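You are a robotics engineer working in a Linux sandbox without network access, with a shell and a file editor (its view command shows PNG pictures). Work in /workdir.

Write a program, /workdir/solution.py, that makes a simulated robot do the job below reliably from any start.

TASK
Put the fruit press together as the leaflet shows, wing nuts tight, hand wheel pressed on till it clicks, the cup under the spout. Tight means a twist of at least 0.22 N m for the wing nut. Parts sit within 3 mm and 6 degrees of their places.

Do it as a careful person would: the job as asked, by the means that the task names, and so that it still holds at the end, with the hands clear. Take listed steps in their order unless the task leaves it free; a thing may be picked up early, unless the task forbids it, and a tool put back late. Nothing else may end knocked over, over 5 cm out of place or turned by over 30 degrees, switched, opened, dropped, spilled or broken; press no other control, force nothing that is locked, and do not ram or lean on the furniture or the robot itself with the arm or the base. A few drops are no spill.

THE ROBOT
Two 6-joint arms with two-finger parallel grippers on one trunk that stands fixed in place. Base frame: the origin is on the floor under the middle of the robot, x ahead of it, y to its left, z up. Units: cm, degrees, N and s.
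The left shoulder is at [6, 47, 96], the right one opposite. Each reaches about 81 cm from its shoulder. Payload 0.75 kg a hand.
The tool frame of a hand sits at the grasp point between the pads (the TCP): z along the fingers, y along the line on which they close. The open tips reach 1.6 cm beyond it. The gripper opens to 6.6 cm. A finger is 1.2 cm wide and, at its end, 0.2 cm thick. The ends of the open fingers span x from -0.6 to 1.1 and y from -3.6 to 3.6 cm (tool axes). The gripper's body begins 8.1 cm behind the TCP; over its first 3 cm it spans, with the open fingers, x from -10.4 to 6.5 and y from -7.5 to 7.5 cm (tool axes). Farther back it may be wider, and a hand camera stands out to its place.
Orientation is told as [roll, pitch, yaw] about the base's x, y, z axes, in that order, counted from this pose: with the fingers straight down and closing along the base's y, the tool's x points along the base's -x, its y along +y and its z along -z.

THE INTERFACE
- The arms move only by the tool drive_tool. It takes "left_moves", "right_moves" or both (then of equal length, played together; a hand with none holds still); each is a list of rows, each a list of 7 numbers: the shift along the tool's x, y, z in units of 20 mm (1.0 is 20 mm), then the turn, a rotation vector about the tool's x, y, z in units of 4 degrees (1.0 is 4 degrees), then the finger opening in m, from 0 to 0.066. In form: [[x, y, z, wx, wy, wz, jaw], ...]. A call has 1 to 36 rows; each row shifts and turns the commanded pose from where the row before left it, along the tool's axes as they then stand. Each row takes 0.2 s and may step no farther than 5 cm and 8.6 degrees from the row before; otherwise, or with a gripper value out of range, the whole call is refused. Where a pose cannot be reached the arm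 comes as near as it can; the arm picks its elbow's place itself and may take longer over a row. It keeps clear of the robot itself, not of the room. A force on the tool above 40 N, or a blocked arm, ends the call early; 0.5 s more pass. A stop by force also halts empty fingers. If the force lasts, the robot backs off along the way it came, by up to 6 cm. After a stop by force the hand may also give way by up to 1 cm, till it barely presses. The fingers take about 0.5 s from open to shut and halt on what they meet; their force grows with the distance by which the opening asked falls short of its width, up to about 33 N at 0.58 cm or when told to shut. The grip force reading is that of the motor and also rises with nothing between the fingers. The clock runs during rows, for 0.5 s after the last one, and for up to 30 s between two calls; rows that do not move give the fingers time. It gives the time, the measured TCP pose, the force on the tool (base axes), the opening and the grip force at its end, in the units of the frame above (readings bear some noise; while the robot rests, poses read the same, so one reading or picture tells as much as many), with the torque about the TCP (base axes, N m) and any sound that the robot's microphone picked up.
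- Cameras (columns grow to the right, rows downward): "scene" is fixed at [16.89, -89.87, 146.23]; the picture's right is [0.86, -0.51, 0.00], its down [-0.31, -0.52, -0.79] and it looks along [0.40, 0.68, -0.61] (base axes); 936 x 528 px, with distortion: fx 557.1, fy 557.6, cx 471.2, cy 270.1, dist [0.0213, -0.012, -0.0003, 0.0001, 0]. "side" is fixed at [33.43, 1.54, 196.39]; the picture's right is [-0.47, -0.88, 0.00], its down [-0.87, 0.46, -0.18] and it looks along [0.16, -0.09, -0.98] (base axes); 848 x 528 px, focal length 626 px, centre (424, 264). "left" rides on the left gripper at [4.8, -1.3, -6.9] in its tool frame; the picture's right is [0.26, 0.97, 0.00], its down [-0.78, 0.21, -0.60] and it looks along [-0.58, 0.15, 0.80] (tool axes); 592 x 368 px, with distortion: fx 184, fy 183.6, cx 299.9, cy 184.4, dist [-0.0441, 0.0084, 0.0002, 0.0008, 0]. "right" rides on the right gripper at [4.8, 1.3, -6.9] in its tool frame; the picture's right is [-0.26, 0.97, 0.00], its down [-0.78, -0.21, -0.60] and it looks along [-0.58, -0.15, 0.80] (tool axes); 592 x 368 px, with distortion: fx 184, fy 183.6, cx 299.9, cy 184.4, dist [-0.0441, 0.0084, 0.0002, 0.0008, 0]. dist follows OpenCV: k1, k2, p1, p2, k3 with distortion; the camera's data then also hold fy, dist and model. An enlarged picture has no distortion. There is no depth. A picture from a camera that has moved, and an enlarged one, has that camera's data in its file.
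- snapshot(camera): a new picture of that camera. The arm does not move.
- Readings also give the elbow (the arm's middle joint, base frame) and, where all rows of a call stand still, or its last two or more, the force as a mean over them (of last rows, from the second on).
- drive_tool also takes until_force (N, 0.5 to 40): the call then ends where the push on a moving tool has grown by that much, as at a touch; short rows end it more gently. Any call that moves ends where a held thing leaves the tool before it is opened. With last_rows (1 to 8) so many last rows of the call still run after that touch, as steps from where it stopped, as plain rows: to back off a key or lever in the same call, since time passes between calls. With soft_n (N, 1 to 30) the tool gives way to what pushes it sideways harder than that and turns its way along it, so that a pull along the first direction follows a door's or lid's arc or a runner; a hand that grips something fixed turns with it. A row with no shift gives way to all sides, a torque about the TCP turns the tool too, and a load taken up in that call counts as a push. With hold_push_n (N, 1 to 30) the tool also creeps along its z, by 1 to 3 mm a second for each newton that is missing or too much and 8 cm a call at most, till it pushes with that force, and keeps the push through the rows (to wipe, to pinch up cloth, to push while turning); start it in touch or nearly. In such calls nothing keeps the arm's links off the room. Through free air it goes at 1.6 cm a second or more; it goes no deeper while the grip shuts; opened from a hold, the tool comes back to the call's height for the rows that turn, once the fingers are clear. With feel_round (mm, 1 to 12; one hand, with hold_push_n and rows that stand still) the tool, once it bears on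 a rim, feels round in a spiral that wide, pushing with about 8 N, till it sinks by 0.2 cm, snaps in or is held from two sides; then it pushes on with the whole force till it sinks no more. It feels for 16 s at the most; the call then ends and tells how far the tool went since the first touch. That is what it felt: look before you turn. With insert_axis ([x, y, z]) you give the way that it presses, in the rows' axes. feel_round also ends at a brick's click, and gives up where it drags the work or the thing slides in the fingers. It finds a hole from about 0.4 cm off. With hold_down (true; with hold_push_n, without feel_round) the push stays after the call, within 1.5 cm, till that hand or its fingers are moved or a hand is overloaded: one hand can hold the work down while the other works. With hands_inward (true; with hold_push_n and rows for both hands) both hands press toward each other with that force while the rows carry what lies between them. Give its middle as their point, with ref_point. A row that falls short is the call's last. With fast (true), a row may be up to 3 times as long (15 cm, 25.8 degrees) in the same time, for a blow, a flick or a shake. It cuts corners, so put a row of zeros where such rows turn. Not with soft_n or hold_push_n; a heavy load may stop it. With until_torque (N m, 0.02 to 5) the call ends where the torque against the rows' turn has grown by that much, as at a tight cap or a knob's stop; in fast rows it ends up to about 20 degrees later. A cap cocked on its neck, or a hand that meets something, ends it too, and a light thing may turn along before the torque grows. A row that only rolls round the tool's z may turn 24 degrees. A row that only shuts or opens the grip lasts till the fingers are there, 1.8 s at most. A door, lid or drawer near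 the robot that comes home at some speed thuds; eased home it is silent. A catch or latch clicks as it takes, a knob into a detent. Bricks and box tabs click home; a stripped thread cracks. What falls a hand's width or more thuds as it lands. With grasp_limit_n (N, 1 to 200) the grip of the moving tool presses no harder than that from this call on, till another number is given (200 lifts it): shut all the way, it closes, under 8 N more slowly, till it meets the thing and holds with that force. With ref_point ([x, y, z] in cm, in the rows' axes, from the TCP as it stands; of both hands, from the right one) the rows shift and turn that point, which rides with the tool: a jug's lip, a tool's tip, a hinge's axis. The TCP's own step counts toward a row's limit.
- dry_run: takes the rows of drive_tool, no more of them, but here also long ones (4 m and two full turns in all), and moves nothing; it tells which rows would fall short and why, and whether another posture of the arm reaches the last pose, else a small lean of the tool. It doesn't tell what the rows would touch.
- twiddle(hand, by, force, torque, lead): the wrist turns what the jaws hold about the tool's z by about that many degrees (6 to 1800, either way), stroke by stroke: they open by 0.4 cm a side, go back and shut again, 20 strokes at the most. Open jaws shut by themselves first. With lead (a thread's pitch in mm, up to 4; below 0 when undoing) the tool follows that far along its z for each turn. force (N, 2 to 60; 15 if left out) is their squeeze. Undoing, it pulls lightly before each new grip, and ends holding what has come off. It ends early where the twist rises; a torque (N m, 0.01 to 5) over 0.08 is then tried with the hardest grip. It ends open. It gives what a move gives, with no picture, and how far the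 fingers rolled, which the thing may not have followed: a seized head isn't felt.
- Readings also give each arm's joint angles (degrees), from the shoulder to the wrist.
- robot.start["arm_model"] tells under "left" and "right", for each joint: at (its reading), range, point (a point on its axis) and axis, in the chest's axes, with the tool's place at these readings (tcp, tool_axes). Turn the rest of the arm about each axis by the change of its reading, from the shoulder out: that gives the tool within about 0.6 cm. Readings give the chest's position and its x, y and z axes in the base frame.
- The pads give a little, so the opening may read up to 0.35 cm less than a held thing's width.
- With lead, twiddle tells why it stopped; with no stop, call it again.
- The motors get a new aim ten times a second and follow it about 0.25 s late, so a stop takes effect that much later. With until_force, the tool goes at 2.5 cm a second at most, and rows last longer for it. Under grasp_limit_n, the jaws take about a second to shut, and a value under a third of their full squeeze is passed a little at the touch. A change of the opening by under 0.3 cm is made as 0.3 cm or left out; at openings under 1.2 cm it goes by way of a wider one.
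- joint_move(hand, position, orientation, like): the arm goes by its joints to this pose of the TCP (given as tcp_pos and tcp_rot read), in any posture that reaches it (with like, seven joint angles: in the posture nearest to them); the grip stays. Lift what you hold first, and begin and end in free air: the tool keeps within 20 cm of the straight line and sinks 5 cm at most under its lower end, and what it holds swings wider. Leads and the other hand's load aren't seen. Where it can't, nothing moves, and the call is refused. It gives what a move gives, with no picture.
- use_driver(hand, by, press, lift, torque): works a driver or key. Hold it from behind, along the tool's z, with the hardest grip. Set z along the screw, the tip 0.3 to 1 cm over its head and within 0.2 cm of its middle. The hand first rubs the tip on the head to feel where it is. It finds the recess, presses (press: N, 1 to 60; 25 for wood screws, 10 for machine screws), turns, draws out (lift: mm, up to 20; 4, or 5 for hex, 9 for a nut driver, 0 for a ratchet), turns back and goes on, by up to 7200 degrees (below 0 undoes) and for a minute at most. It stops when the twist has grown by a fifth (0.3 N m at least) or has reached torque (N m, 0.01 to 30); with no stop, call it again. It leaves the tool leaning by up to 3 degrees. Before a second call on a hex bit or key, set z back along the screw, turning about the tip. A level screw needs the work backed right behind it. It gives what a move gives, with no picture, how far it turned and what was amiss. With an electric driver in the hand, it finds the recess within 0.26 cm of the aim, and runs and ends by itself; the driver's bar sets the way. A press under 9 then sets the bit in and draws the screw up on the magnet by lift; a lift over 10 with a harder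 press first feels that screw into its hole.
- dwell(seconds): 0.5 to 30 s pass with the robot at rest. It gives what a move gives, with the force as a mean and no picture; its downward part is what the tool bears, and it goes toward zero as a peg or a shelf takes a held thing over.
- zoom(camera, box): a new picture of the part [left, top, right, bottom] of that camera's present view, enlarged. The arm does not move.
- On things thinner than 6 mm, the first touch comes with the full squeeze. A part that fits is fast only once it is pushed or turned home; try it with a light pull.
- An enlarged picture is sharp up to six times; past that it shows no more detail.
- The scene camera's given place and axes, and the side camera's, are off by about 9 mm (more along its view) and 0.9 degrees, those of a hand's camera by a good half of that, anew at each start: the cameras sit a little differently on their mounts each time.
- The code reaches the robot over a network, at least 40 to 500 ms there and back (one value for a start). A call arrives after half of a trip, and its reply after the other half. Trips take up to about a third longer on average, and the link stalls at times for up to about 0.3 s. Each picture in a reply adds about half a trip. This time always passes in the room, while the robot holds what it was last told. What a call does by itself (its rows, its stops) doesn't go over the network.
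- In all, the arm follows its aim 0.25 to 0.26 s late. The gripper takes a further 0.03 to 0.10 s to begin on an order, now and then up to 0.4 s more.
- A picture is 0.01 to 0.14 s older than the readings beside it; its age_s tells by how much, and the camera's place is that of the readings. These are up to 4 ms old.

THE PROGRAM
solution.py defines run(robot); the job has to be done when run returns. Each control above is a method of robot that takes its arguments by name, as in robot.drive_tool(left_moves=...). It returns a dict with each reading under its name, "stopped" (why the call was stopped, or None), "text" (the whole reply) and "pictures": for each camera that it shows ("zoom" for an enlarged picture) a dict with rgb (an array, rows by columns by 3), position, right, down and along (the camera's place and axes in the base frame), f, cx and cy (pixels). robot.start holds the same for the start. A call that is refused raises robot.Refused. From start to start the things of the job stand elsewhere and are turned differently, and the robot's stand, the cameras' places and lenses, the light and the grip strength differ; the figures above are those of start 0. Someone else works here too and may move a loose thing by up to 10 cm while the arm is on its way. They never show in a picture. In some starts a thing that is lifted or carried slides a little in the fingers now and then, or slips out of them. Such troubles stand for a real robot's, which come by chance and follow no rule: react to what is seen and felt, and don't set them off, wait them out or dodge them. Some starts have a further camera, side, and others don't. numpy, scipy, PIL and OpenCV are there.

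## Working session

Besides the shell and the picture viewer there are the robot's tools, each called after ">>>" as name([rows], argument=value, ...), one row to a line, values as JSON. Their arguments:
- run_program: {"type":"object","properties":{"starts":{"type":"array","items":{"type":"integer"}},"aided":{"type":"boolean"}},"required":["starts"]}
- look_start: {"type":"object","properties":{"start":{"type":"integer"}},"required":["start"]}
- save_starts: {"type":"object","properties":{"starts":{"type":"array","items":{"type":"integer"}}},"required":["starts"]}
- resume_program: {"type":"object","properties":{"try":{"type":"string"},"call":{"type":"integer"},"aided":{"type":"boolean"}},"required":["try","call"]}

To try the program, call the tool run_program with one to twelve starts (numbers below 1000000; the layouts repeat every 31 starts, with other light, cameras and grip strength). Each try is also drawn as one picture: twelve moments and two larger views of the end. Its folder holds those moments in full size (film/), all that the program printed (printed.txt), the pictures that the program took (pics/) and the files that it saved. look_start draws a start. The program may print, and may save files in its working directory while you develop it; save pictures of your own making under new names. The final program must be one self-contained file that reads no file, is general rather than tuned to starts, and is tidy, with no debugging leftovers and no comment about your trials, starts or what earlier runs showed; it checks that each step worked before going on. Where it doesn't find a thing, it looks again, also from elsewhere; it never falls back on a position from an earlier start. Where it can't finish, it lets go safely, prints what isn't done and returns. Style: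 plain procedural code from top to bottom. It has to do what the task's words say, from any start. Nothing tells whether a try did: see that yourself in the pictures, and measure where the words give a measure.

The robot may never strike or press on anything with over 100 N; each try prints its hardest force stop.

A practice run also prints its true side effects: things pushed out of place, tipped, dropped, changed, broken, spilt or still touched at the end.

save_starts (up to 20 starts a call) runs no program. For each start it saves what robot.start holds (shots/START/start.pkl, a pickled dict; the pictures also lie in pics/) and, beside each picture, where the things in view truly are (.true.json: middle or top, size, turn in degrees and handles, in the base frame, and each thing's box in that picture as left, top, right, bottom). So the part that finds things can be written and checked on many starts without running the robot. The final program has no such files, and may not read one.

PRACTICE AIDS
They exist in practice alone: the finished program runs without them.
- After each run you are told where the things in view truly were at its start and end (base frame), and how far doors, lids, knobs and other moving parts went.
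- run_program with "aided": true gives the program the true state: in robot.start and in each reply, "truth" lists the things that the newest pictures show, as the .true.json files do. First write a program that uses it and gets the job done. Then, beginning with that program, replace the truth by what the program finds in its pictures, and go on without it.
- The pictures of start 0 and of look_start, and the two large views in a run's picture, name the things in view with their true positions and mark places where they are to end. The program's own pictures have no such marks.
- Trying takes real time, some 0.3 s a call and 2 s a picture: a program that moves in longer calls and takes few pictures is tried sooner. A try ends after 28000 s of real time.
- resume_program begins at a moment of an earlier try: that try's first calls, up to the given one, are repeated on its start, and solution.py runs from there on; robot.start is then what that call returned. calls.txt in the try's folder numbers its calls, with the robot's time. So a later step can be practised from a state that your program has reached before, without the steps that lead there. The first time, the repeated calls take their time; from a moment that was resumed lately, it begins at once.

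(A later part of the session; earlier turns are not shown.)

```bash
cd /workdir/dev/src; cat d_parts.py e_state.py; cat k_handle.py
```

```text
# ---------------------------------------------------------------- the press and its parts

TABLE = 74.0
TRAY_FLOOR, POCKET_TOP, POCKET_RADIUS = 5.53, 7.45, 5.525
POST_Y, POST_TOP, COLUMN_TOP = 9.8, 20.12, 11.79
PAD_X, PAD_TOP = -12.19, 0.23
HOOP_HOME, YOKE_HOME = 13.45, 15.58
STAVE_LENGTH, SLEEVE_LENGTH, BEAM_LOW, BEAM_TOP, PIN_FOOT, PIN_TOP = 9.0, 6.0, 2.21, 3.54, 9.3, 10.6
RACK_FLOOR, RACK_DEPTH, STAVE_ROUNDING = 0.8, 1.73, 0.15
RACK_SLOTS = [at(5.2 * k, 0, RACK_FLOOR) for k in range(-2, 3)]
SIDEWAYS = pose(turns(0, 90))


def base_solids():
    solids = [drum(8.48, 5.28, TRAY_FLOOR, marked=False), drum(8.48, 5.28, 6.79, bore=8.07), circle(8.07, TRAY_FLOOR),
              drum(3.48, 0, PAD_TOP, PAD_X), box(PAD_X + 3.3, 0, -0.87, 0.87, 0, PAD_TOP),
              box(-11.16, -8.2, -1.05, 1.05, 5.28, TRAY_FLOOR)]
    for k in range(10):
        solids += [box(r, r + 0.29, -0.85, 0.85, TRAY_FLOOR, POCKET_TOP, at(yaw=18 + 36 * k)) for r in (4.61, 6.15)]
        solids += [prism([(5.4, -0.22), (6.28, -0.5), (6.28, 0.5), (5.4, 0.22)], TRAY_FLOOR, 7.4, at(yaw=36 * k))]
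    for side in (1, -1):
        y = side * POST_Y
        solids += [drum(0.4, COLUMN_TOP, POST_TOP, 0, y), drum(1.29, 6.6, COLUMN_TOP, 0, y, r_top=1.09),
                   box(-1.3, 1.3, y - 1.3, y + 1.3, 0.6, 6.6), box(-4.29, 4.29, y - 1.56, y + 1.56, 0, 0.6),
                   box(-11.16, -8.2, side * 1.05, side * 1.48, 5.28, 6.66)]
    return solids


def part(name, solids, colour, spots, rests=(np.eye(4),), swing=180, weight=0.3):
    """spots show the part's colour and the halo beside them does not; rests are its ways to lie."""
    m = model(*solids, name=name, colour=colour, spots=np.array(spots, float), rests=rests, swing=swing, weight=weight)
    halo = np.vstack([m.spots + apply(at(yaw=a), X * r) for r in (1, 1.7, 2.6, 3.5) for a in range(0, 360, 30)])
    halo = halo[np.abs(distance(m, halo) - 1.1) < 0.4]
    m.halo = halo[np.random.default_rng(0).permutation(len(halo))[:16]]
    return m


def ring(r, z, n=8):
    return [(r * np.cos(a), r * np.sin(a), z) for a in (np.arange(n) + 0.5) * 2 * np.pi / n]


def rack_solids():
    return [box(-12.76, 12.76, -3.38, 3.38, 0, 0.75)] + [box(-12.76, 12.76, y, y + 0.84, 0.75, 2.53) for y in (0.63, -1.47)]


def stave_solid(place=np.eye(4)):
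    return box(-1.356, 1.356, -0.456, 0.456, 0.044, STAVE_LENGTH - 0.044, place)


WING = [(0.8, 0.0), (1.72, 0.85), (1.75, 2.07), (1.32, 2.22), (0.62, 1.1)]
FLAT, PRONE = at(0, 0.9, 0.84) @ SIDEWAYS, at(0, 0.9, 1.26) @ pose(turns(0, 118.6))
BASE = part('base', base_solids(), 'green', ring(7.5, 6, 6) + [(0, 0, 5.5), (-10.5, 0, 6), (PAD_X - 2, 0, 0)] +
            [(x, side * POST_Y, z) for side in (1, -1) for x, z in ((-3, 0), (3, 0), (0, 10))], swing=30)
LEAFLET = part('leaflet', [prism([(0, 0.7), (18, 0), (15, 26.6)], -21, 21, SIDEWAYS, marked=False),
                           line((0, -21, 0.7), (0, 21, 0.7)), line((15, -21, 26.6), (15, 21, 26.6)),
                           line((0, -21, 0.7), (15, -21, 26.6)), line((0, 21, 0.7), (15, 21, 26.6))],
               'pale', [(15 * s, y, 0.7 + 26 * s) for s in (0.03, 0.3, 0.6) for y in (-20, -10, 0, 10, 20)], swing=20)
RACK = part('rack', rack_solids(), 'slate', [(x, y, 0.7) for x in (-11, -4, 4, 11) for y in (-2.4, 2.4)])
FULL_RACK = part('rack', rack_solids() + [stave_solid(slot) for slot in RACK_SLOTS], 'slate', RACK.spots)
STAVE = part('stave', [stave_solid()], 'oak', [(0, 0, z) for z in (3, 4.5, 6, 7.5, 8.5)],
             (np.eye(4), at(0, 4.5, 0.5) @ SIDEWAYS, at(-4.5, 0, 1.4) @ pose(turns(1, 90))))
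STRAINER = part('strainer', [drum(4.41, 0, 0.2), drum(0.79, 0.2, 3.0)], 'pale', ring(4, 0.2) + ring(2, 0.2, 4), weight=1.2)
HOOP = part('hoop', [drum(6.6, 0, 1.5, bore=4.76)], 'pale', ring(5.7, 1.5, 12), weight=1.1)
SLEEVE = part('sleeve', [drum(1.0, 0, SLEEVE_LENGTH, bore=0.44)], 'pale', ring(0.72, SLEEVE_LENGTH, 6),
              (np.eye(4), at(0, 3, 1) @ SIDEWAYS))
YOKE = part('yoke', [box(-11.37, 11.37, -1.29, 1.29, BEAM_LOW, BEAM_TOP), drum(1.59, 2.18, 4.15), drum(4.47, 0, 0.5),
                     drum(0.63, 0.5, 8.92), drum(0.9, 8.92, PIN_FOOT), drum(0.47, PIN_FOOT, PIN_TOP),
                     circle(0.46, BEAM_TOP, POST_Y), circle(0.46, BEAM_TOP, -POST_Y)],
            'red', [(x, 0, 3) for x in (-10.8, -8, -5.5, -3, 3, 5.5, 8, 10.8)], weight=4.7)
NUT = part('nut', [drum(0.84, 0, 1.1, bore=0.48)] + [prism(WING, -0.23, 0.23, at(yaw=a) @ SIDEWAYS) for a in (0, 180)],
           'brass', [(x, 0, z) for x, z in ((-1.4, 1.5), (-1, 0.8), (0, 0.5), (1, 0.8), (1.4, 1.5))],
           (FLAT, FLAT @ at(yaw=20), FLAT @ at(yaw=-20), PRONE, np.eye(4), at(z=2.22) @ pose(turns(0, 180))))
WHEEL = part('wheel', [drum(4.43, 0.51, 1.07, bore=3.87, marked=False), circle(4.15, 0.79, flank=0.46), circle(4.15, 0.79, flank=-0.46),
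                       drum(1.3, 0, 2.43), circle(1.3, 1.36)] + [box(1.2, 3.9, -0.34, 0.34, 0.61, 1.0, at(yaw=90 * k)) for k in range(4)],
             'red', ring(4.15, 0.8, 12) + [(0, 0, 2)], weight=1.7)
CUP = part('cup', [drum(2.6, 0, 3.74, bore=2.51, marked=False), drum(2.74, 3.74, 3.88, bore=2.51), drum(2.6, 0, 0.1, marked=False),
                   circle(2.6, 0), circle(2.51, 0.1)] + [line((0, 0, 0), (0, 0, 3.74), (r, r)) for r in (2.6, -2.6)],
           'enamel', ring(1.2, 3, 6), (np.eye(4), at(0, 1.9, 2.65) @ SIDEWAYS))
BUILT = model(drum(6.6, TRAY_FLOOR, 15), box(-1.3, 1.3, -11.4, 11.4, COLUMN_TOP, POST_TOP), drum(1.5, POST_TOP, YOKE_HOME + PIN_TOP))
ELBOW_ROOM = model(drum(11, 0, 1))

# ---------------------------------------------------------------- the robot's own shape


def finger(side, opening):
    def section(x0, x1, y0, y1, z):
        return [(x, side * (opening / 2 + y), z) for x, y in ((x0, y0), (x1, y0), (x1, y1), (x0, y1))]

    tip, knee = section(-0.11, 0.85, -0.03, 0.18, 1.59), section(-1.98, 2.0, 0.47, 2.32, -3.8)
    root, foot = section(-2.6, 3.0, 0.5, 2.9, -4.9), section(-2.0, 2.5, 0.5, 3.0, -7.8)
    return [loft(tip, knee, marked=False), loft(knee, root, marked=False), loft(root, foot, marked=False),
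            line(tip[0], tip[1]), line(tip[0], knee[0]), line(tip[2], knee[2])]


@lru_cache(maxsize=None)
def fingers(opening):
    return model(*finger(1, opening), *finger(-1, opening))


PALM = model(*[box(*size, marked=False) for size in (
    (-2, 2, -7.7, 7.7, -10.4, -7.8), (-3.7, 3.6, -3, 3, -10.6, -8.1), (-2.7, 2.7, -2.9, 2.9, -22, -10.5))])
MOUNT = model(box(-12.2, -6, -2.3, 2.3, -14.8, -9.6, marked=False), box(-6, -3, -2, 2, -14.5, -11.5, marked=False))
LENS = model(box(3, 6.6, -2.5, 2.5, -9.6, -7.2, marked=False))
FORE = model(drum(3.5, 0, FOREARM + 1, marked=False), drum(5.5, -2, 15, marked=False))
HOUSING = model(drum(5.5, 19, 28, marked=False))
UPPER = model(drum(5.5, 0, UPPER_ARM + 2, marked=False))
TRUNK = model(box(-20, 19, -62, 62, 60, 84, marked=False), box(-8, 8, -6, 6, 84, 170, marked=False))
TABLE_TOP = model(box(-25, 47, -68, 68, -5, 0, marked=False))
WALL = model(box(-70, 60, 69, 80, -10, 80, marked=False))


# ---------------------------------------------------------------- what is known of the room
# One Kalman filter holds the errors of the cameras' mounts, of the arms' readings and of every thing's pose.

world = Record()
JOINT_ERROR = [0.7, 0.7, 0.7, 2.0, 2.0, 2.0]
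JOINT_SLACK = np.array([0.1, 0.16, 0.16, 0.45, 0.45, 0.45])
STANDING = [1.5, 1.5, 0.02, 0.1, 0.1, 8.0]


def reserve(sigma):
    slot = slice(len(world.x), len(world.x) + len(sigma))
    world.x = np.r_[world.x, np.zeros(len(sigma))]
    world.P = np.pad(world.P, (0, len(sigma)))
    world.P[slot, slot] = np.diag(np.square(sigma))
    return slot


def new_thing(kind, T, sigma, hand=None):
    thing = Record(kind=kind, slot=reserve(np.zeros(6)), seated=False)
    reseat(thing, T, sigma, hand)
    return thing


def reseat(thing, T, sigma, hand=None):
    """Start the thing's estimate afresh; T and sigma are in the room's axes, or in the tool's of a hand."""
    thing.T, thing.hand = T, hand
    world.x[thing.slot] = world.P[thing.slot] = world.P[:, thing.slot] = 0
    world.P[thing.slot, thing.slot] = np.diag(np.square(sigma))


def tie(thing, carrier, T, sigma):
    """Start the thing's estimate afresh at the pose T on the carrier, off by sigma in the carrier's axes."""
    reseat(thing, place(carrier) @ T, np.zeros(6))
    J, own = sway(carrier, thing.T[:3, 3]), np.kron(np.eye(2), place(carrier)[:3, :3]) * sigma
    shared = J @ world.P
    world.P[thing.slot], world.P[:, thing.slot] = shared, shared.T
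    world.P[thing.slot, thing.slot] = shared @ J.T + own @ own.T


def doubt(thing, sigma):
    """Widen the thing's estimate by nudges about its origin or, if it is held, about the TCP."""
    spread = about(np.eye(6), own_pose(thing)[:3, 3] * bool(thing.hand)) * sigma
    world.P[thing.slot, thing.slot] += spread @ spread.T


def lose(thing):
    """The thing is no longer where it was thought to be; it has to be looked for round there."""
    reseat(thing, place(thing), STANDING)
    thing.seated = False
    world.things.remove(thing)
    world.lost.append(thing)
    for arm in world.arms:
        arm.held = None if arm.held is thing else arm.held


def true_joints(arm, stance=None):
    return (stance[arm.name][0] if stance else arm.q) + world.x[arm.error] + world.x[arm.slack]


def tool_pose(arm, stance=None):
    return shifted(forward(arm, true_joints(arm, stance)), world.x[arm.stand])


def own_pose(thing):
    return nudged(thing.T, world.x[thing.slot])


def place(thing, stance=None):
    return tool_pose(thing.hand, stance) @ own_pose(thing) if thing.hand else own_pose(thing)


def sway(thing, centre, stance=None):
    """How a point fixed to the thing is nudged by each number of the filter."""
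    J = np.zeros((6, len(world.x)))
    own, carrier = np.eye(6), np.eye(4)
    if thing.hand:
        arm, carrier = thing.hand, tool_pose(thing.hand, stance)
        J[:, arm.error] = J[:, arm.slack] = about(jacobian(arm, true_joints(arm, stance)), centre - carrier[:3, 3])
        J[:3, arm.stand] = np.eye(3)
        own = np.kron(np.eye(2), carrier[:3, :3])
    J[:, thing.slot] = about(own, centre - apply(carrier, own_pose(thing)[:3, 3]))
    return J


def about(nudges, lever):
    return np.vstack([nudges[:3] + np.radians(np.cross(nudges[3:].T, lever)).T, nudges[3:]])


def loosen(arm, travel):
    """The play in the joints is known less well the farther they have moved."""
    kept = np.exp(-(travel + 0.2 * travel.max()) / 60)
    world.x[arm.slack] *= kept
    world.P[arm.slack] *= kept[:, None]
    world.P[:, arm.slack] *= kept
    world.P[arm.slack, arm.slack] += np.diag(JOINT_SLACK ** 2 * (1 - kept ** 2))


def arm_shapes(arm, q, opening):
    upper, fore, tool = [shifted(T, world.x[arm.stand]) for T in links(arm, q)]
    return [(fingers(round(opening, 1)), tool), (PALM, tool), (MOUNT, tool), (LENS, tool), (FORE, fore), (UPPER, upper), (HOUSING, fore)]


def shapes_of(things, stance=None):
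    return [(thing.kind, place(thing, stance)) for thing in things]


def camera_pose(picture):
    axes = np.array([picture['right'], picture['down'], picture['along']]).T
    return pose(Rotation.from_matrix(axes).as_matrix(), picture['position'])


def set_up(robot):
    start = robot.start
    world.robot, world.x, world.P = robot, np.zeros(0), np.zeros((0, 0))
    world.arms, world.cameras, world.things, world.lost, world.failures = [], [], [], [], []
    world.random = np.random.default_rng(0)
    for name, side in (('right', 1), ('left', -1)):
        shoulder = np.add(start['chest position'], start['arm_model'][name]['point'][1])
        arm = Record(name=name, mirror=np.array([side, 1, 1, side, 1, side]), shoulder=shoulder, held=None, bias=np.zeros(6), astray=False,
                     error=reserve(JOINT_ERROR), slack=reserve(JOINT_SLACK), stand=reserve([0.25, 0.25, 0.25]))
        arm.q, arm.opening, arm.jaw = read_joints(arm, start), start[name + '_finger_gap'], 6.6
        arm.fingers = new_thing(None, np.eye(4), [0.03, 0.03, 0.03, 0.1, 0.1, 0.1], arm)
        world.arms.append(arm)
    for name, picture in start['pictures'].items():
        arm = next((arm for arm in world.arms if arm.name == name), None)
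        if arm:
            mount = inverse(forward(arm, arm.q)) @ camera_pose(picture)
            camera = arm.camera = new_thing(None, mount, [0.35, 0.35, 0.35, 0.4, 0.4, 0.4], arm)
        else:
            camera = new_thing(None, camera_pose(picture), [0.8, 0.8, 0.8, 0.7, 0.7, 0.7])
        camera.name, camera.lens = name, lens_of(picture)
        world.cameras.append(camera)


def lens_of(picture):
    return Record(f=np.array([picture['f'], picture.get('fy', picture['f'])]), size=np.array(picture['rgb'].shape[1::-1]),
                  centre=np.array([picture['cx'], picture['cy']]) - 0.5, dist=picture.get('dist'))


# ---------------------------------------------------------------- taking and setting parts

SLIDING = np.array([0.15, 0.02, 0.15, 0.4, 3, 0.4])
SHIFTING = np.array([0.5, 0.5, 0.1, 1, 1, 6])
SETTLING = np.array([0.1, 0.1, 0.1, 2, 2, 4])
SURE_ENOUGH, TO_TABLE = 0.06, 0.4


def near(arm, T, way, posture):
    travel(arm, joints_for(arm, shifted(T, way), posture))
    rest(arm)


def settle(arm, goal, point, way, tolerance):
    """Come along way until the point (in the tool's frame) lies where the tool pose goal puts it; tells what is missing."""
    for attempt in range(5):
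        run_up(arm, goal, way)
        miss = gap(tool_pose(arm) @ at(*point), goal @ at(*point))
        if attempt and -miss[:3] @ unit(way) > 0.7:
            break
        learn(arm, 0.85 * miss, apply(goal, point))
        if norm(miss[:3]) < tolerance:
            break
    return norm(miss[:3])


def grasp_pose(move):
    return place(move.thing) @ move.thing.kind.alike[move.take.index] @ move.grip.T


def look_at_fingers(arm, thing, play, landmarks=()):
    """Measure a thing at or between the fingers: with the fixed cameras or the other hand's if the hand's own does not show it."""
    points = np.vstack([outline(thing.kind, place(thing)), ball(tool_pose(arm)[:3, 3], 2.5)])
    seen = look(thing, [arm.fingers, *landmarks], points, [arm.camera], play)
    second = seen or look(thing, [arm.fingers, *landmarks], points, fixed_cameras(), play)
    seen, helper = seen if second is None else second, other_arm(arm)
    if seen is None and not thing.hand and watch(helper, points[::3], thing):
        seen = look(thing, [arm.fingers, *landmarks], points, [helper.camera], play)
        park(helper)
    return seen


def in_groove(stave, rack):
    """A stave in a rack has gone wherever the rack went; it may have slid along the groove."""
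    T = inverse(place(rack)) @ place(stave)
    doubt(rack, [0.2, 0.2, 0, 0, 0, 1])
    tie(stave, rack, nearest_alike(STAVE, at(apply(T, STAVE.middle)[0], 0, RACK_FLOOR), T), [0.3, 0.06, 0.03, 0.7, 0.5, 1])


def hold(arm, thing, grip):
    """The jaws have shut: the thing now lies between the pads, squared to them."""
    T = inverse(tool_pose(arm)) @ place(thing)
    slip = inverse(grip) @ inverse(T)
    reseat(thing, pose(rot(rotvec(slip[:3, :3]) * [1, 0, 1]), slip[:3, 3] * Y) @ T, np.zeros(6), arm)
    doubt(thing, [0.15, 0.06, 0.15, 1.5, 3, 1.5])
    arm.held, arm.width, thing.seated = thing, arm.opening, False


def let_go(move, T, sigma=SETTLING):
    """Leave the held part, which will then have that pose, and draw the hand back."""
    arm, thing = move.arm, move.thing
    if move.put.spot.rim or thing.kind is not CUP:
        rest(arm)
    for daring in (0, 0.5):
        out = way_out(arm, true_joints(arm), move.grip, hindrances(arm), scenery(shapes_of([thing])), daring=daring)
        if out.cost < np.inf:
            break
    reseat(thing, T, sigma)
    arm.held, arm.jaw = None, out.opening
    drive(arm, [arm.aim] * 3)
    run_back(arm, out.way)


def run_back(arm, way):
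    glide(arm, shifted(tool_pose(arm), way))
    rest(arm)


def grasp(move):
    arm, thing, way = move.arm, move.thing, move.take.way
    planned, racks = place(thing), [rack for rack in [move.take.spot.anchor] if rack.kind is RACK]
    for rack in racks:
        in_groove(thing, rack)
    set_jaws(arm, move.take.opening)
    near(arm, grasp_pose(move), way, move.take.q)
    for share in (0.6, 0):
        if look_at_fingers(arm, thing, SHIFTING * [1, 1, 1, 2, 2, 0.1] if racks else SHIFTING, racks) is False:
            lose(thing)
            raise Surprise(f'the {thing.kind.name} is not where it was')
        if norm(gap(planned, place(thing)) * [1, 1, 1, 0.2, 0.2, 0.1]) > 2.5:
            raise Surprise(f'the {thing.kind.name} has shifted')
        glide(arm, *[shifted(grasp_pose(move), way * part) for part in ((1, 0.75) if share else (0.2,))])
        if settle(arm, shifted(grasp_pose(move), way * share), np.zeros(3), way * 0.15, 0.3 if share else 0.2) > 0.7:
            run_back(arm, way * (1 - share))
            doubt(thing, SHIFTING)
            raise Setback(f'the fingers did not get round the {thing.kind.name}')
    if thing.kind is NUT:
        glide(arm, shifted(grasp_pose(move), -Z * TO_TABLE))
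        drive(arm, [arm.aim + bracing(arm, arm.q, -Z * 1.5)] * 2)
        shut(arm)
    else:
        set_jaws(arm, 0, grasp_limit_n=200)
    if abs(arm.opening - move.grip.width + 0.15) > 0.4:
        set_jaws(arm, move.take.opening)
        run_back(arm, way)
        lose(thing)
        raise Setback(f'the fingers missed the {thing.kind.name}')
    hold(arm, thing, thing.kind.alike[move.take.index] @ move.grip.T)
    arm.errand = move


def draw_out(move, path):
    """Lift the held part by these shifts; if it sticks, leave it where it is."""
    arm, start, before = move.arm, tool_pose(move.arm), place(move.thing)
    stopped = drive(arm, aims_for(arm, postures_to(arm, [shifted(start, shift) for shift in path], 0.5)), True)['stopped']
    if stopped or tool_pose(arm)[2, 3] - start[2, 3] < min(path[-1][2] - 1.6, 1.0):
        with suppress(Setback):
            glide(arm, start)
        let_go(move, before, 2.5 * SETTLING)
        raise Setback(f'the {move.thing.kind.name} sticks')


def goal_of(move, shift=0.0, home=False):
    """Where the part is to be let go, or to come to rest, as things are now known."""
    where = move.put.spot
    T = (where.homes if home else where.places)[move.put.index] @ inverse(move.thing.kind.alike[move.take.index])
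    return shifted(place(where.anchor) @ inverse(where.origin) @ T, shift)


def entry_of(move):
    """How far over its goal the part meets the rim."""
    return move.put.spot.rim - (goal_of(move) - goal_of(move, home=True))[2, 3]


def tool_for(move, shift=0.0):
    return goal_of(move, shift) @ inverse(own_pose(move.thing))


def foot_of(move):
    """The middle of the held part's underside, in the tool's frame."""
    return apply(own_pose(move.thing) @ move.thing.kind.alike[move.take.index], np.zeros(3))


def miss_of(move):
    """The shift from the held part's foot to its goal."""
    return apply(tool_for(move), foot_of(move)) - apply(tool_pose(move.arm), foot_of(move))


def mouth_of(move):
    return apply(tool_for(move, Z * entry_of(move)), foot_of(move))


def widest_doubt(move):
    """The standard deviation of the held part's foot against its spot, as a vector the way it is greatest."""
    J = (sway(move.thing, mouth_of(move)) - sway(move.put.spot.anchor, mouth_of(move)))[:3] * [[1], [1], [0.6]]
    values, vectors = np.linalg.eigh(J @ world.P @ J.T)
    return vectors[:, -1] * np.sqrt(values[-1])


def look_at_seat(move, cameras):
    thing, anchor = move.thing, move.put.spot.anchor
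    marks = [anchor] if anchor.kind is RACK else [world.base] + [t for t in world.things if t.kind is YOKE and t.seated]
    return look(thing, marks, np.vstack([outline(thing.kind, place(thing)), ball(mouth_of(move), 4)]), cameras, 3 * SLIDING)


def take_aim(move, wary):
    """Measure the part against its seat. The other hand's camera helps, from the sides where doubt is left."""
    helper = other_arm(move.arm)
    rest(move.arm)
    doubt(move.thing, SLIDING / 2)
    look_at_seat(move, [camera for camera in world.cameras if camera is not helper.camera or not parked(helper)])
    for limit in (0 if wary else SURE_ENOUGH, SURE_ENOUGH):
        if norm(widest_doubt(move)) > limit and watch(helper, ball(mouth_of(move) + Z, 1.5), move.thing, unit(widest_doubt(move))):
            look_at_seat(move, [helper.camera])


def peck(move, scatter):
    """Dab the part at the rim, righting the aim each time, until it dips in."""
    arm, entry = move.arm, entry_of(move)
    depth = 0.6 if entry else 0.3
    for k in range(5 if scatter else 3):
        aside = scatter * np.array([np.cos(2.5 * k), np.sin(2.5 * k), 0]) * (k > 0)
        run_up(arm, tool_for(move, Z * (entry - depth) + aside), Z * (depth + 0.6))
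        miss = miss_of(move)
        if -miss[2] < entry - 0.25 or entry < 0.5 and norm(miss[:2] + aside[:2]) < 0.08:
            return True
        learn(arm, np.r_[0.8 * (miss + aside)[:2], np.zeros(4)], apply(tool_pose(arm), foot_of(move)))
    return False


def lower(move):
    """Take the part down until it stands or sticks; tells whether it may be let go there."""
    entry = entry_of(move)
    for depth in np.unique([1.2, entry + 0.4, entry + 1.0, entry + 1.6]):
        glide(move.arm, tool_for(move, Z * (entry - depth)))
        sunk = entry + miss_of(move)[2]
        if sunk < min(entry - 0.7, 0.55):
            return False
        if depth > entry and (move.put.spot.deep_enough or entry - 0.3) < sunk < depth - 0.15:
            return True
    return sunk > min(entry - 0.4, entry / 2)


def thread_in(move):
    """Bring the part from just over its rim down into its seat."""
    arm, where, entry = move.arm, move.put.spot, entry_of(move)
    way = 0.8 * unit(where.path[0])
    for attempt in range(5):
        with suppress(Bump):
            settle(arm, tool_for(move, Z * (entry + 0.6)), foot_of(move), way, 0.3)
            take_aim(move, attempt % 2)
            settle(arm, tool_for(move, Z * (entry + 0.4)), foot_of(move), way, 0.15)
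            if peck(move, 0.05 * attempt * bool(entry)) and (not entry or lower(move)) and (not where.finish or where.finish(move)):
                return
        draw_out(move, [Z * (entry + 0.8 + miss_of(move)[2])])
    raise Setback(f'the {move.thing.kind.name} did not go in')


def present_grip(move):
    """The grip as it has turned out."""
    T = inverse(own_pose(move.thing) @ move.thing.kind.alike[move.take.index])
    return Record(T=T, width=move.arm.opening + 0.12, opening=move.grip.opening + move.arm.opening + 0.12 - move.grip.width, cost=0.0)


def deliver(move, exact):
    """Carry the held part to its spot and leave it there."""
    arm, thing, where = move.arm, move.thing, move.put.spot
    for attempt in range(3):
        stance = stance_at(thing, where, arm, present_grip(move))
        move.put = move.put if stance is NO_WAY else stance
        near(arm, tool_for(move), where.path[-1] + Z, move.put.q)
        doubt(thing, SLIDING)
        look_at_seat(move, [arm.camera])
        q = joints_for(arm, tool_for(move), move.put.q)
        if excess(arm, q) < 1 and room_left(arm, q, arm.opening, hindrances(arm), where.daring) > -0.1 + 0.2 * (attempt == 0):
            break
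    else:
        raise Setback(f'the {thing.kind.name} sits badly in the fingers')
    glide(arm, *[tool_for(move, shift) for shift in [where.path[-1] + Z, *where.path[::-1]] if norm(shift) > entry_of(move) + 0.9])
    if exact or where.rim:
        thread_in(move)
    else:
        settle(arm, tool_for(move, Z * 0.6), foot_of(move), Z * 0.8, 0.25)
        if where.finish:
            return where.finish(move)
        lower(move)
    let_go(move, goal_of(move, home=True))


def carry(move, exact):
    """Make the move. A part that is already on its way into the spot is only pushed on."""
    park(other_arm(move.arm))
    grasp(move)
    miss, turn = miss_of(move), gap(tool_pose(move.arm), tool_for(move))[3:]
    if norm(miss[:2]) < 0.5 and norm(turn) < 20 and -miss[2] < entry_of(move) - 0.5 and not move.put.spot.finish and lower(move):
        return let_go(move, goal_of(move, home=True))
    draw_out(move, move.take.spot.path)
    look_at_fingers(move.arm, move.thing, 3 * SLIDING)
    deliver(move, exact)


def shove(move):
    arm, thing, way = move.arm, move.thing, move.take.way
    start = place(thing) @ move.grip.T
    park(other_arm(arm))
    set_jaws(arm, move.take.opening)
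    near(arm, start, way, move.take.q)
    look_at_fingers(arm, thing, SHIFTING)
    start = shifted(start, apply(place(thing), thing.kind.middle) - apply(move.take.spot.places[0], thing.kind.middle))
    glide(arm, shifted(start, way), shifted(start, way * 0.2))
    settle(arm, start, np.zeros(3), way * 0.15, 0.25)
    glide(arm, shifted(start, move.take.spot.path[-1]), start, pace=0.25)
    run_back(arm, way)


def rake(thing, shift, move):
    """Sweep the thing along the table with the held stave, and put the stave back."""
    glide(move.arm, tool_for(move), tool_for(move, shift), tool_for(move, 0.8 * shift), tool_for(move, 0.8 * shift + 3 * Z), pace=0.3)
    reseat(thing, shifted(place(thing), 0.8 * shift), STANDING)
    lose(thing)
    put_aside(move.arm)


def put_aside(arm):
    """Put what the hand holds back where it stood, or on a free place of the table."""
    errand = arm.errand
    if norm(miss_of(errand)[:2]) < 1 and -miss_of(errand)[2] < entry_of(errand) + 0.5:
        draw_out(errand, [Z * (entry_of(errand) + 1.5 + miss_of(errand)[2])])
    turned = abs(arm.opening + 0.15 - errand.grip.width) > 0.5
    move = Record(thing=arm.held, arm=arm, grip=errand.grip if turned else present_grip(errand), cost=0.0, take=errand.take)
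    source = errand.take.spot
    back = [source] if source.anchor.kind is RACK and source is not errand.put.spot and not turned else []
    arm.errand = move
    for stop in chain(back, islice(free_places(move.thing, [[move]]), 80)):
        move.put = stance_at(move.thing, stop, arm, move.grip)
        if move.put is not NO_WAY:
            return deliver(move, False)
    move.put = errand.put
    raise Setback(f'there is no place to put down the {move.thing.kind.name}')


def inspect(thing, play, closely=False):
    """Look at a thing that has been let go, from elsewhere too if it does not show. It is lost if it is not there."""
    points, marks = outline(thing.kind, place(thing), 1.6), [world.base]
    seen = None if closely else look(thing, marks, points, world.cameras, play)
    for arm in free_arms(points[0]):
        if not seen and watch(arm, points[::5], thing, unit(world.random.normal(size=3)) * closely):
            seen = look(thing, marks, points, world.cameras if closely else [arm.camera], play)
    if seen is False:
        lose(thing)
        raise Setback(f'the {thing.kind.name} is not where it was put')
```

```bash
cd /workdir/dev/src; cat m_job.py j_look.py
```

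```text
# ---------------------------------------------------------------- the job

SETBACKS = 10


def check_table():
    """Loose things that the fixed cameras no longer show in their places count as lost."""
    views = [take_view(camera) for camera in fixed_cameras()]
    for thing in list(world.things):
        if not thing.seated and thing.kind not in (BASE, LEAFLET):
            fits = [found.quality for found in (measure(thing, view) for view in views) if found and found.count > 60]
            if fits and max(fits) < 0.35:
                with suppress(Setback):
                    inspect(thing, SHIFTING)


def loose(kind):
    return [thing for thing in world.things if thing.kind is kind and not thing.seated]


def tidy_up(kind):
    """Empty the hands and bring the knowledge of the table up to date."""
    for arm in world.arms:
        if arm.held:
            put_aside(arm)
    check_table()
    for thing in list(world.lost):
        if (thing.T[:3, 3].any() or thing.kind is kind and not loose(kind)):
            if locate(thing):
                world.lost.remove(thing)
            else:
                reseat(thing, np.eye(4), STANDING)
    if not loose(kind):
        raise Setback(f'no {kind.name} was found')


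def middle_of(thing):
    return apply(place(thing), thing.kind.middle)


def arrivals(kind, target):
    return [thing for thing in loose(kind) if norm(middle_of(thing) - apply(target.homes[0], kind.middle)) < 2.5]


def choose_move(kind, seat_for, rescuing):
    """The next move toward seating a part of that kind, and whether it ends in the seat."""
    target = seat_for()
    things = arrivals(kind, target) or loose(kind)
    move = rescuing_move(kind) if rescuing else NO_WAY
    move = next_move(things, target) if move is NO_WAY else move
    move = clearing_move(things, seat_for) if move is NO_WAY else move
    for daring in (0.25, 0.5, 0.75):
        move = next_move(things, target, daring) if move is NO_WAY else move
    if move is NO_WAY:
        raise Setback(f'no arm can bring the {kind.name} to its place')
    return move, move.put.spot is target


def sits_well(thing, target):
    """Whether the thing is seen at home in its seat. A first look that speaks against it is checked from close by."""
    kind, expected = thing.kind, place(thing)
    for closely in (False, True):
        inspect(thing, 2.5 * SETTLING, closely)
        home = place(target.anchor) @ inverse(target.origin) @ target.homes[0]
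        off, tilt = middle_of(thing) - apply(home, kind.middle), abs(wrap(lean(place(thing)), 180))
        if norm(off[:2]) < {CUP: 0.2, STAVE: 0.55}.get(kind, 0.35) and abs(off[2]) < 0.3 and tilt < (8 if kind is STAVE else 5):
            return True
        if not closely:
            reseat(thing, expected, SETTLING)
    return False


def stand_up(stave, target):
    """Push the top of a leaning stave over its foot, so that it drops into the pocket."""
    for _ in range(2):
        home = place(target.anchor) @ inverse(target.origin) @ target.homes[0]
        top = max(apply(place(stave), [Z * 0.9, Z * (STAVE_LENGTH - 0.9)]), key=lambda point: point[2])
        shift = (home[:3, 3] - top) * [1, 1, 0]
        move = shoving_move(stave, top, shift) if norm(shift) > 0.5 else NO_WAY
        if move is NO_WAY:
            break
        shove(move)
        reseat(stave, nearest_alike(STAVE, home, place(stave)), SETTLING)
        if sits_well(stave, target):
            return True
    return False


def install(kind, *which):
    """Bring a part of that kind to its seat and see that it sits there."""
    setbacks, world.failures = 0, []
    for _ in range(3 * SETBACKS):
        move = None
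        try:
            target = kind.seat(*which)
            for thing in arrivals(kind, target):
                if not thing.hand:
                    thing.seated = sits_well(thing, target) or kind is STAVE and stand_up(thing, target)
                    if thing.seated:
                        return thing
                    print(f'trying again: the {kind.name} sits askew')
            tidy_up(kind)
            move, last = choose_move(kind, lambda: kind.seat(*which), setbacks < SETBACKS / 2)
            carry(move, last)
            if not last:
                inspect(move.thing, 2.5 * SETTLING)
        except Setback as setback:
            print(f'trying again: {setback}')
            world.failures += [move] if move and not isinstance(setback, Surprise) else []
            setbacks += 1
            if setbacks > SETBACKS:
                break
    raise Setback(f'the {kind.name} could not be put in its place')


def fasten(side):
    nut = None
    for _ in range(SETBACKS // 2):
        nut = nut if nut and nut.seated else install(NUT, side)
        try:
            return tighten(nut_arm(side), nut, side)
        except Setback as setback:
            print(f'trying again: {setback}')
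    raise Setback('a wing nut could not be tightened')


def fill_pockets():
    for k in pocket_order():
        install(STAVE, k)


STRAINER.seat, STAVE.seat, HOOP.seat, SLEEVE.seat = strainer_seat, pocket_seat, hoop_seat, sleeve_seat
YOKE.seat, NUT.seat, WHEEL.seat, CUP.seat = yoke_seat, nut_seat, wheel_seat, cup_seat
STEPS = [('the strainer', install, STRAINER), ('the staves', fill_pockets), ('the hoop', install, HOOP),
         ('the left sleeve', install, SLEEVE, 1), ('the right sleeve', install, SLEEVE, -1), ('the yoke', install, YOKE),
         ('the left wing nut', fasten, 1), ('the right wing nut', fasten, -1), ('the hand wheel', install, WHEEL), ('the cup', install, CUP)]


def run(robot):
    set_up(robot)
    done = 0
    try:
        survey()
        for _, step, *details in STEPS:
            step(*details)
            done += 1
    except Setback as setback:
        print(f'giving up: {setback}; not done: ' + ', '.join(step[0] for step in STEPS[done:]))
    for arm in world.arms:
        with suppress(Setback):
            if arm.held:
                put_aside(arm)
        with suppress(Setback):
            park(arm)


# ---------------------------------------------------------------- looking

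OUTLOOKS = np.array([[10.0, -19, 102, 0, 107, -48], [17, -1, 87, 0, 107, -58], [56, 10, 58, 0, 91, 21], [50, -12, 89, 0, 79, 11]])
WEDGED = [(0, 0, 0), (0.6, -9, 0), (1.0, -12.5, 0), (1.15, -16, 0), (1.3, -20, 0), (0.6, 9, 0), (1.0, 13, 0), (1.0, 0, 8.5), (1.0, 0, -8.5)]
IN_GROOVE = [(0, 0, 0), (0.1, 9, 0), (0.1, -9, 0)]
LOOSE_PARTS = [YOKE, WHEEL, HOOP, STRAINER, CUP, NUT, NUT, SLEEVE, SLEEVE]


def take_view(camera, points=None):
    """A new picture, enlarged round the points if there are any."""
    if points is None:
        picture = world.robot.snapshot(camera=camera.name)['pictures'][camera.name]
    else:
        size = camera.lens.size
        uv = np.clip(project(camera.lens, apply(inverse(place(camera)), points)), 0, size)
        extent = size * np.clip(np.max(np.ptp(uv, axis=0) / size), 1 / 6, 1)
        corner = np.clip((uv.min(0) + uv.max(0) - extent) / 2, 0, size - extent)
        picture = world.robot.zoom(camera=camera.name, box=np.r_[corner, corner + extent].round().tolist())['pictures']['zoom']
    world.P[camera.slot, camera.slot] += np.diag(np.repeat([0.004, 0.015] if camera.hand else [0.01, 0.003], 3) ** 2)
    return make_view(camera, picture)


def fit(thing, view, least=0.45):
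    """Measure the thing and believe the result if its edges agree; None if the view does not show it."""
    found = measure(thing, view)
    if found and found.count > 30:
        if found.quality > least and found.surprise < 7:
            believe(found)
            return True
        return False


def ball(centre, radius):
    return centre + radius * np.vstack([np.eye(3), -np.eye(3)])


def outline(kind, T, margin=1.15):
    return apply(T, kind.middle + (kind.skin[::7] - kind.middle) * margin)


def shows(camera, thing, stance=None):
    """How many of the thing's marks the camera sees, counted up to a hundred."""
    return len(visible_marks(thing, camera, camera.lens, stance or present_stance(), 100)[0])


def agreement(thing, T, views, sigma=STANDING):
    """How well the thing's edges agree with the views if it lies at about T."""
    before = thing.T, world.x.copy(), world.P.copy()
    reseat(thing, T, sigma)
    fits = [found for found in (measure(thing, view) for view in views) if found and found.count > 30]
    thing.T, world.x, world.P = before
    return np.average([found.quality for found in fits], weights=[found.scale for found in fits]) if fits else 0


def nut_poses(T):
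    """A lying nut rolls onto one wing or the other, and a standing one spins."""
    if abs(wrap(lean(T), 180)) < 20:
        return [T @ at(yaw=a) for a in range(0, 180, 20)], [0.1, 0.1, 0.15, 1, 1, 8]
    ground = at(*T[:2, 3], TABLE, heading(T[:3, 2]) + 90) @ at(y=-0.9)
    return [nearest_alike(NUT, ground @ rest, T) for rest in NUT.rests[:4]], [0.25, 0.25, 0.02, 0.1, 0.1, 6]


def stave_poses(T):
    """A stave in a pocket or a rack stands upright on the floor, or leans wedged between the walls."""
    sockets = [(place(world.base) @ pocket(k), WEDGED) for k in range(10)]
    for rack in [place(thing) for thing in world.things if thing.kind is RACK]:
        sockets.append((rack @ at(np.clip(apply(inverse(rack) @ T, STAVE.middle)[0], -12, 12), 0, RACK_FLOOR), IN_GROOVE))
    poses = [nearest_alike(STAVE, socket @ pose(rot([x, y, 0]), Z * rise), T) for socket, ways in sockets
             if norm(apply(socket, STAVE.middle) - apply(T, STAVE.middle)) < 2.2 for rise, x, y in ways]
    return poses, [0.1, 0.1, 0.12, 1.5, 1.5, 2]


def nearest_alike(kind, T, other):
    return max(T @ np.array(kind.alike), key=lambda same: np.sum((same * other)[:3, :3]))


def reconsider(thing, views):
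    """Of the poses that a part may have taken unseen, go on with the one that fits best."""
    T = place(thing)
    poses, sigma = nut_poses(T) if thing.kind is NUT else stave_poses(T)
    scores = [agreement(thing, other, views, sigma) for other in poses]
    scores[:1] = [score + 0.04 * (thing.kind is STAVE) for score in scores[:1]]
    if poses and norm(gap(T, poses[np.argmax(scores)]) * [0, 0, 8, 1, 1, 1]) > (10 if thing.kind is NUT else 5):
        reseat(thing, poses[np.argmax(scores)], sigma)


def look(thing, landmarks, points, cameras, play):
    """Measure the thing and the landmarks round the points, allowing it that play if it does not fit at once.
    Tells whether it is there, or None if no camera sees its place."""
    views = [take_view(camera, points) for camera in cameras if shows(camera, thing) > 35]
    for view in views:
        for landmark in landmarks:
            fit(landmark, view)
    if thing.kind in (NUT, STAVE) and not thing.hand:
        reconsider(thing, views)
    verdicts = [fit(thing, view) for view in views]
    if verdicts.count(False) > verdicts.count(True):
        doubt(thing, play)
        verdicts = [fit(thing, view, 0.52) for view in views]
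    return verdicts.count(True) >= verdicts.count(False) if any(verdict is not None for verdict in verdicts) else None


def fixed_cameras():
    return [camera for camera in world.cameras if not camera.hand]


def in_sight(camera, points, stance, but=None):
    C = place(camera, stance)
    return in_picture(camera.lens, apply(inverse(C), points)) & ~hidden_by(screens(camera, stance, but), C[:3, 3], points)


def sees(camera, points, stance=None, but=None):
    """The share of the points that lie in the camera's open view."""
    return np.mean(in_sight(camera, points, stance or present_stance(), but))


def watch(arm, points, but=None, across=np.zeros(3)):
    """Take the hand to where its camera has the points in open view, if possible looking across that direction."""
    centre, size = points.mean(0), norm(points - points.mean(0)).max()
    azimuth, dip, roll, far = [g.ravel() for g in np.meshgrid(range(0, 360, 20), (10, 25, 40, 55, 70, 85), range(0, 360, 45), (15, 23, 34))]
    sight = turns(2, azimuth) @ turns(1, 90 + dip)
    R = sight @ turns(2, roll) @ turns(1, 18)
    Q = joints_for(arm, pose(R, centre - sight[:, :, 2] * (far + size)[:, None] - R @ arm.camera.T[:3, 3]))
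    costs = strain(arm, Q) + norm(Q - arm.q) / 150 + far / 12 + 4 * (sight[:, :, 2] @ across) ** 2 + (not across.any()) * (85 - dip) / 40
    mate = other_arm(arm)
    others, mates, best = hindrances(arm), scenery(arm_shapes(mate, true_joints(mate), mate.opening)), (np.inf, None)
    for k in np.argsort(costs)[:300]:
        if costs[k] < best[0] and all(clearance(moving_shapes(arm, Q[k]), near, room + 1) > room for near, room in ((mates, 6.5), (others, 3.5))):
            seen = sees(arm.camera, points, {**present_stance(), arm.name: (Q[k] - world.x[arm.error], arm.opening)}, but)
            if seen > 0.4 and costs[k] + 8 * (1 - seen) < best[0]:
                best = costs[k] + 8 * (1 - seen), Q[k]
    if best[1] is not None:
        travel(arm, best[1])
        rest(arm)
    return best[1] is not None


def free_arms(point):
    return sorted([arm for arm in world.arms if not arm.held], key=lambda arm: norm(point - arm.shoulder))


def find(thing, views, area=WORK_AREA, ways=(0,)):
    """Search the views for the thing and look closer at what may be it. If it is there, it joins the world's things."""
    kind, wary, others = thing.kind, len(ways) > 1, scenery(shapes_of(world.things))
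    for T, score in search(kind, views, area, ways):
        if score < 0.35:
            break
        frame, spots = ball(apply(T, kind.middle), kind.radius + 2.5), apply(T, kind.spots)
        if not any(sees(camera, spots) > 0.7 for camera in world.cameras if camera.hand or not wary):
            any(watch(arm, spots) for arm in free_arms(T[:3, 3]))
        close = [take_view(camera, frame) for camera in world.cameras if sees(camera, spots) > 0.7] or views
        guesses = [search(kind, close, T[:2, 3] + [[-3, -3], [3, 3]], [way])[0] for way in ways]
        T, score = max(guesses, key=lambda guess: wary and guess[1] + 3 * agreement(thing, guess[0], close))
        before = world.x, world.P.copy()
        reseat(thing, T, STANDING * np.array([0.3, 0.3, 1, 1, 1, 1]))
        world.things.append(thing)
        verdicts = [fit(thing, view, (0.6 if view.camera.hand else 0.5) if wary else 0.42) for view in close]
        if score > 0.55 and verdicts.count(True) >= max(verdicts.count(False), 1) and clearance(shapes_of([thing]), others, 0, -0.33) > -0.33:
            return True
        world.things.pop()
        world.x, world.P = before
    return False


def overview(move):
    """Pictures of the whole table from the fixed cameras and from several postures of each free arm."""
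    views = [take_view(camera) for camera in fixed_cameras()]
    for arm in free_arms(np.zeros(3)):
        for q in OUTLOOKS * arm.mirror:
            move(arm, q)
            views.append(take_view(arm.camera))
            fit(arm.fingers, views[-1])
        move(arm, PARK)
    return views


def peer_round(thing, views, ways):
    """Look for the thing on those patches of the table that the views show least."""
    grid = np.array([(x, y, TABLE + 1) for x in np.arange(30, 82, 2.0) for y in np.arange(-58, 59, 2.0)])
    space = np.min([distance(m, apply(inverse(T), grid + Z * z)) for m, T in shapes_of(world.things) for z in (0, 4.4)], 0)
    grid = grid[(space > 0.8) & (np.min([norm(grid - arm.shoulder) for arm in world.arms], 0) < 80)]
    need = np.exp(-sum(in_sight(view.camera, grid, view.stance) * 1.0 for view in views))
    close = norm(grid[:, None] - grid) < 5.5
    for _ in range(8):
        k = np.argmax(close @ need)
        patch, need = grid[close[k]], need * ~close[k]
        for arm in free_arms(grid[k]):
            if watch(arm, patch):
                if find(thing, [take_view(arm.camera, apply(at(*grid[k]), ring(9, 0)))], grid[k, :2] + [[-8, -8], [8, 8]], ways):
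                    return True
                break
    return False


def locate(thing):
    """Find a lost thing: near where it was, then from other sides, then anywhere."""
    centre, ways = thing.T[:3, 3], range(len(thing.kind.rests))
    ground = at(*centre[:2], TABLE + 1)
    area, frame = centre[:2] + [[-14, -14], [14, 14]], apply(ground, ring(13 + thing.kind.radius / 2, 0))
    patch, views = apply(ground, ring(4, 0) + ring(10, 0)), []
    for arm in [None] + free_arms(centre) if centre.any() else []:
        if arm is None or watch(arm, patch):
            views += [take_view(camera, frame) for camera in world.cameras if sees(camera, patch) > 0.2]
            if find(thing, views, area, ways):
                return True
    for arm in free_arms(centre):
        park(arm)
    views = overview(travel)
    return find(thing, views, WORK_AREA, ways) or peer_round(thing, views, ways)


def add_thing(kind, T, sigma):
    world.things.append(new_thing(kind, T, sigma))
    return world.things[-1]


def find_base(views):
    guesses = sorted([search(BASE, [view])[0] + (view,) for view in views], key=lambda guess: -guess[1])
    world.base = add_thing(BASE, guesses[0][0], [6, 6, 0.02, 0.1, 0.1, 8])
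    if sum(bool(fit(world.base, view, 0.4)) for _, _, view in guesses) < 2:
        raise Setback('the press was not found')


def survey():
    """Look over the table from all sides and find the press and its parts."""
    for arm in world.arms:
        swing_to(arm, (arm.q + PARK) / 2)
        swing_to(arm, PARK)
    views = overview(swing_to)
    find_base(views)
    press = place(world.base)[:2, 3]
    T, score = search(LEAFLET, views, press + [[12, -25], [32, 25]])[0]
    add_thing(LEAFLET, T if score > 0.6 else at(press[0] + 18, press[1], TABLE), STANDING)
    for kind in [FULL_RACK] * 2 + LOOSE_PARTS:
        thing = new_thing(kind, np.eye(4), STANDING)
        if find(thing, views):
            for view in views if kind is not NUT else []:
                fit(thing, view, 0.5)
            if kind is FULL_RACK:
                thing.kind = RACK
                for slot in RACK_SLOTS:
                    add_thing(STAVE, place(thing) @ slot, [0.3, 0.3, 0.03, 1, 1, 2])
        else:
            world.lost.append(thing)
    for thing in list(world.lost):
        if peer_round(thing, views, (0,)):
            world.lost.remove(thing)
        else:
            reseat(thing, np.eye(4), STANDING)
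```

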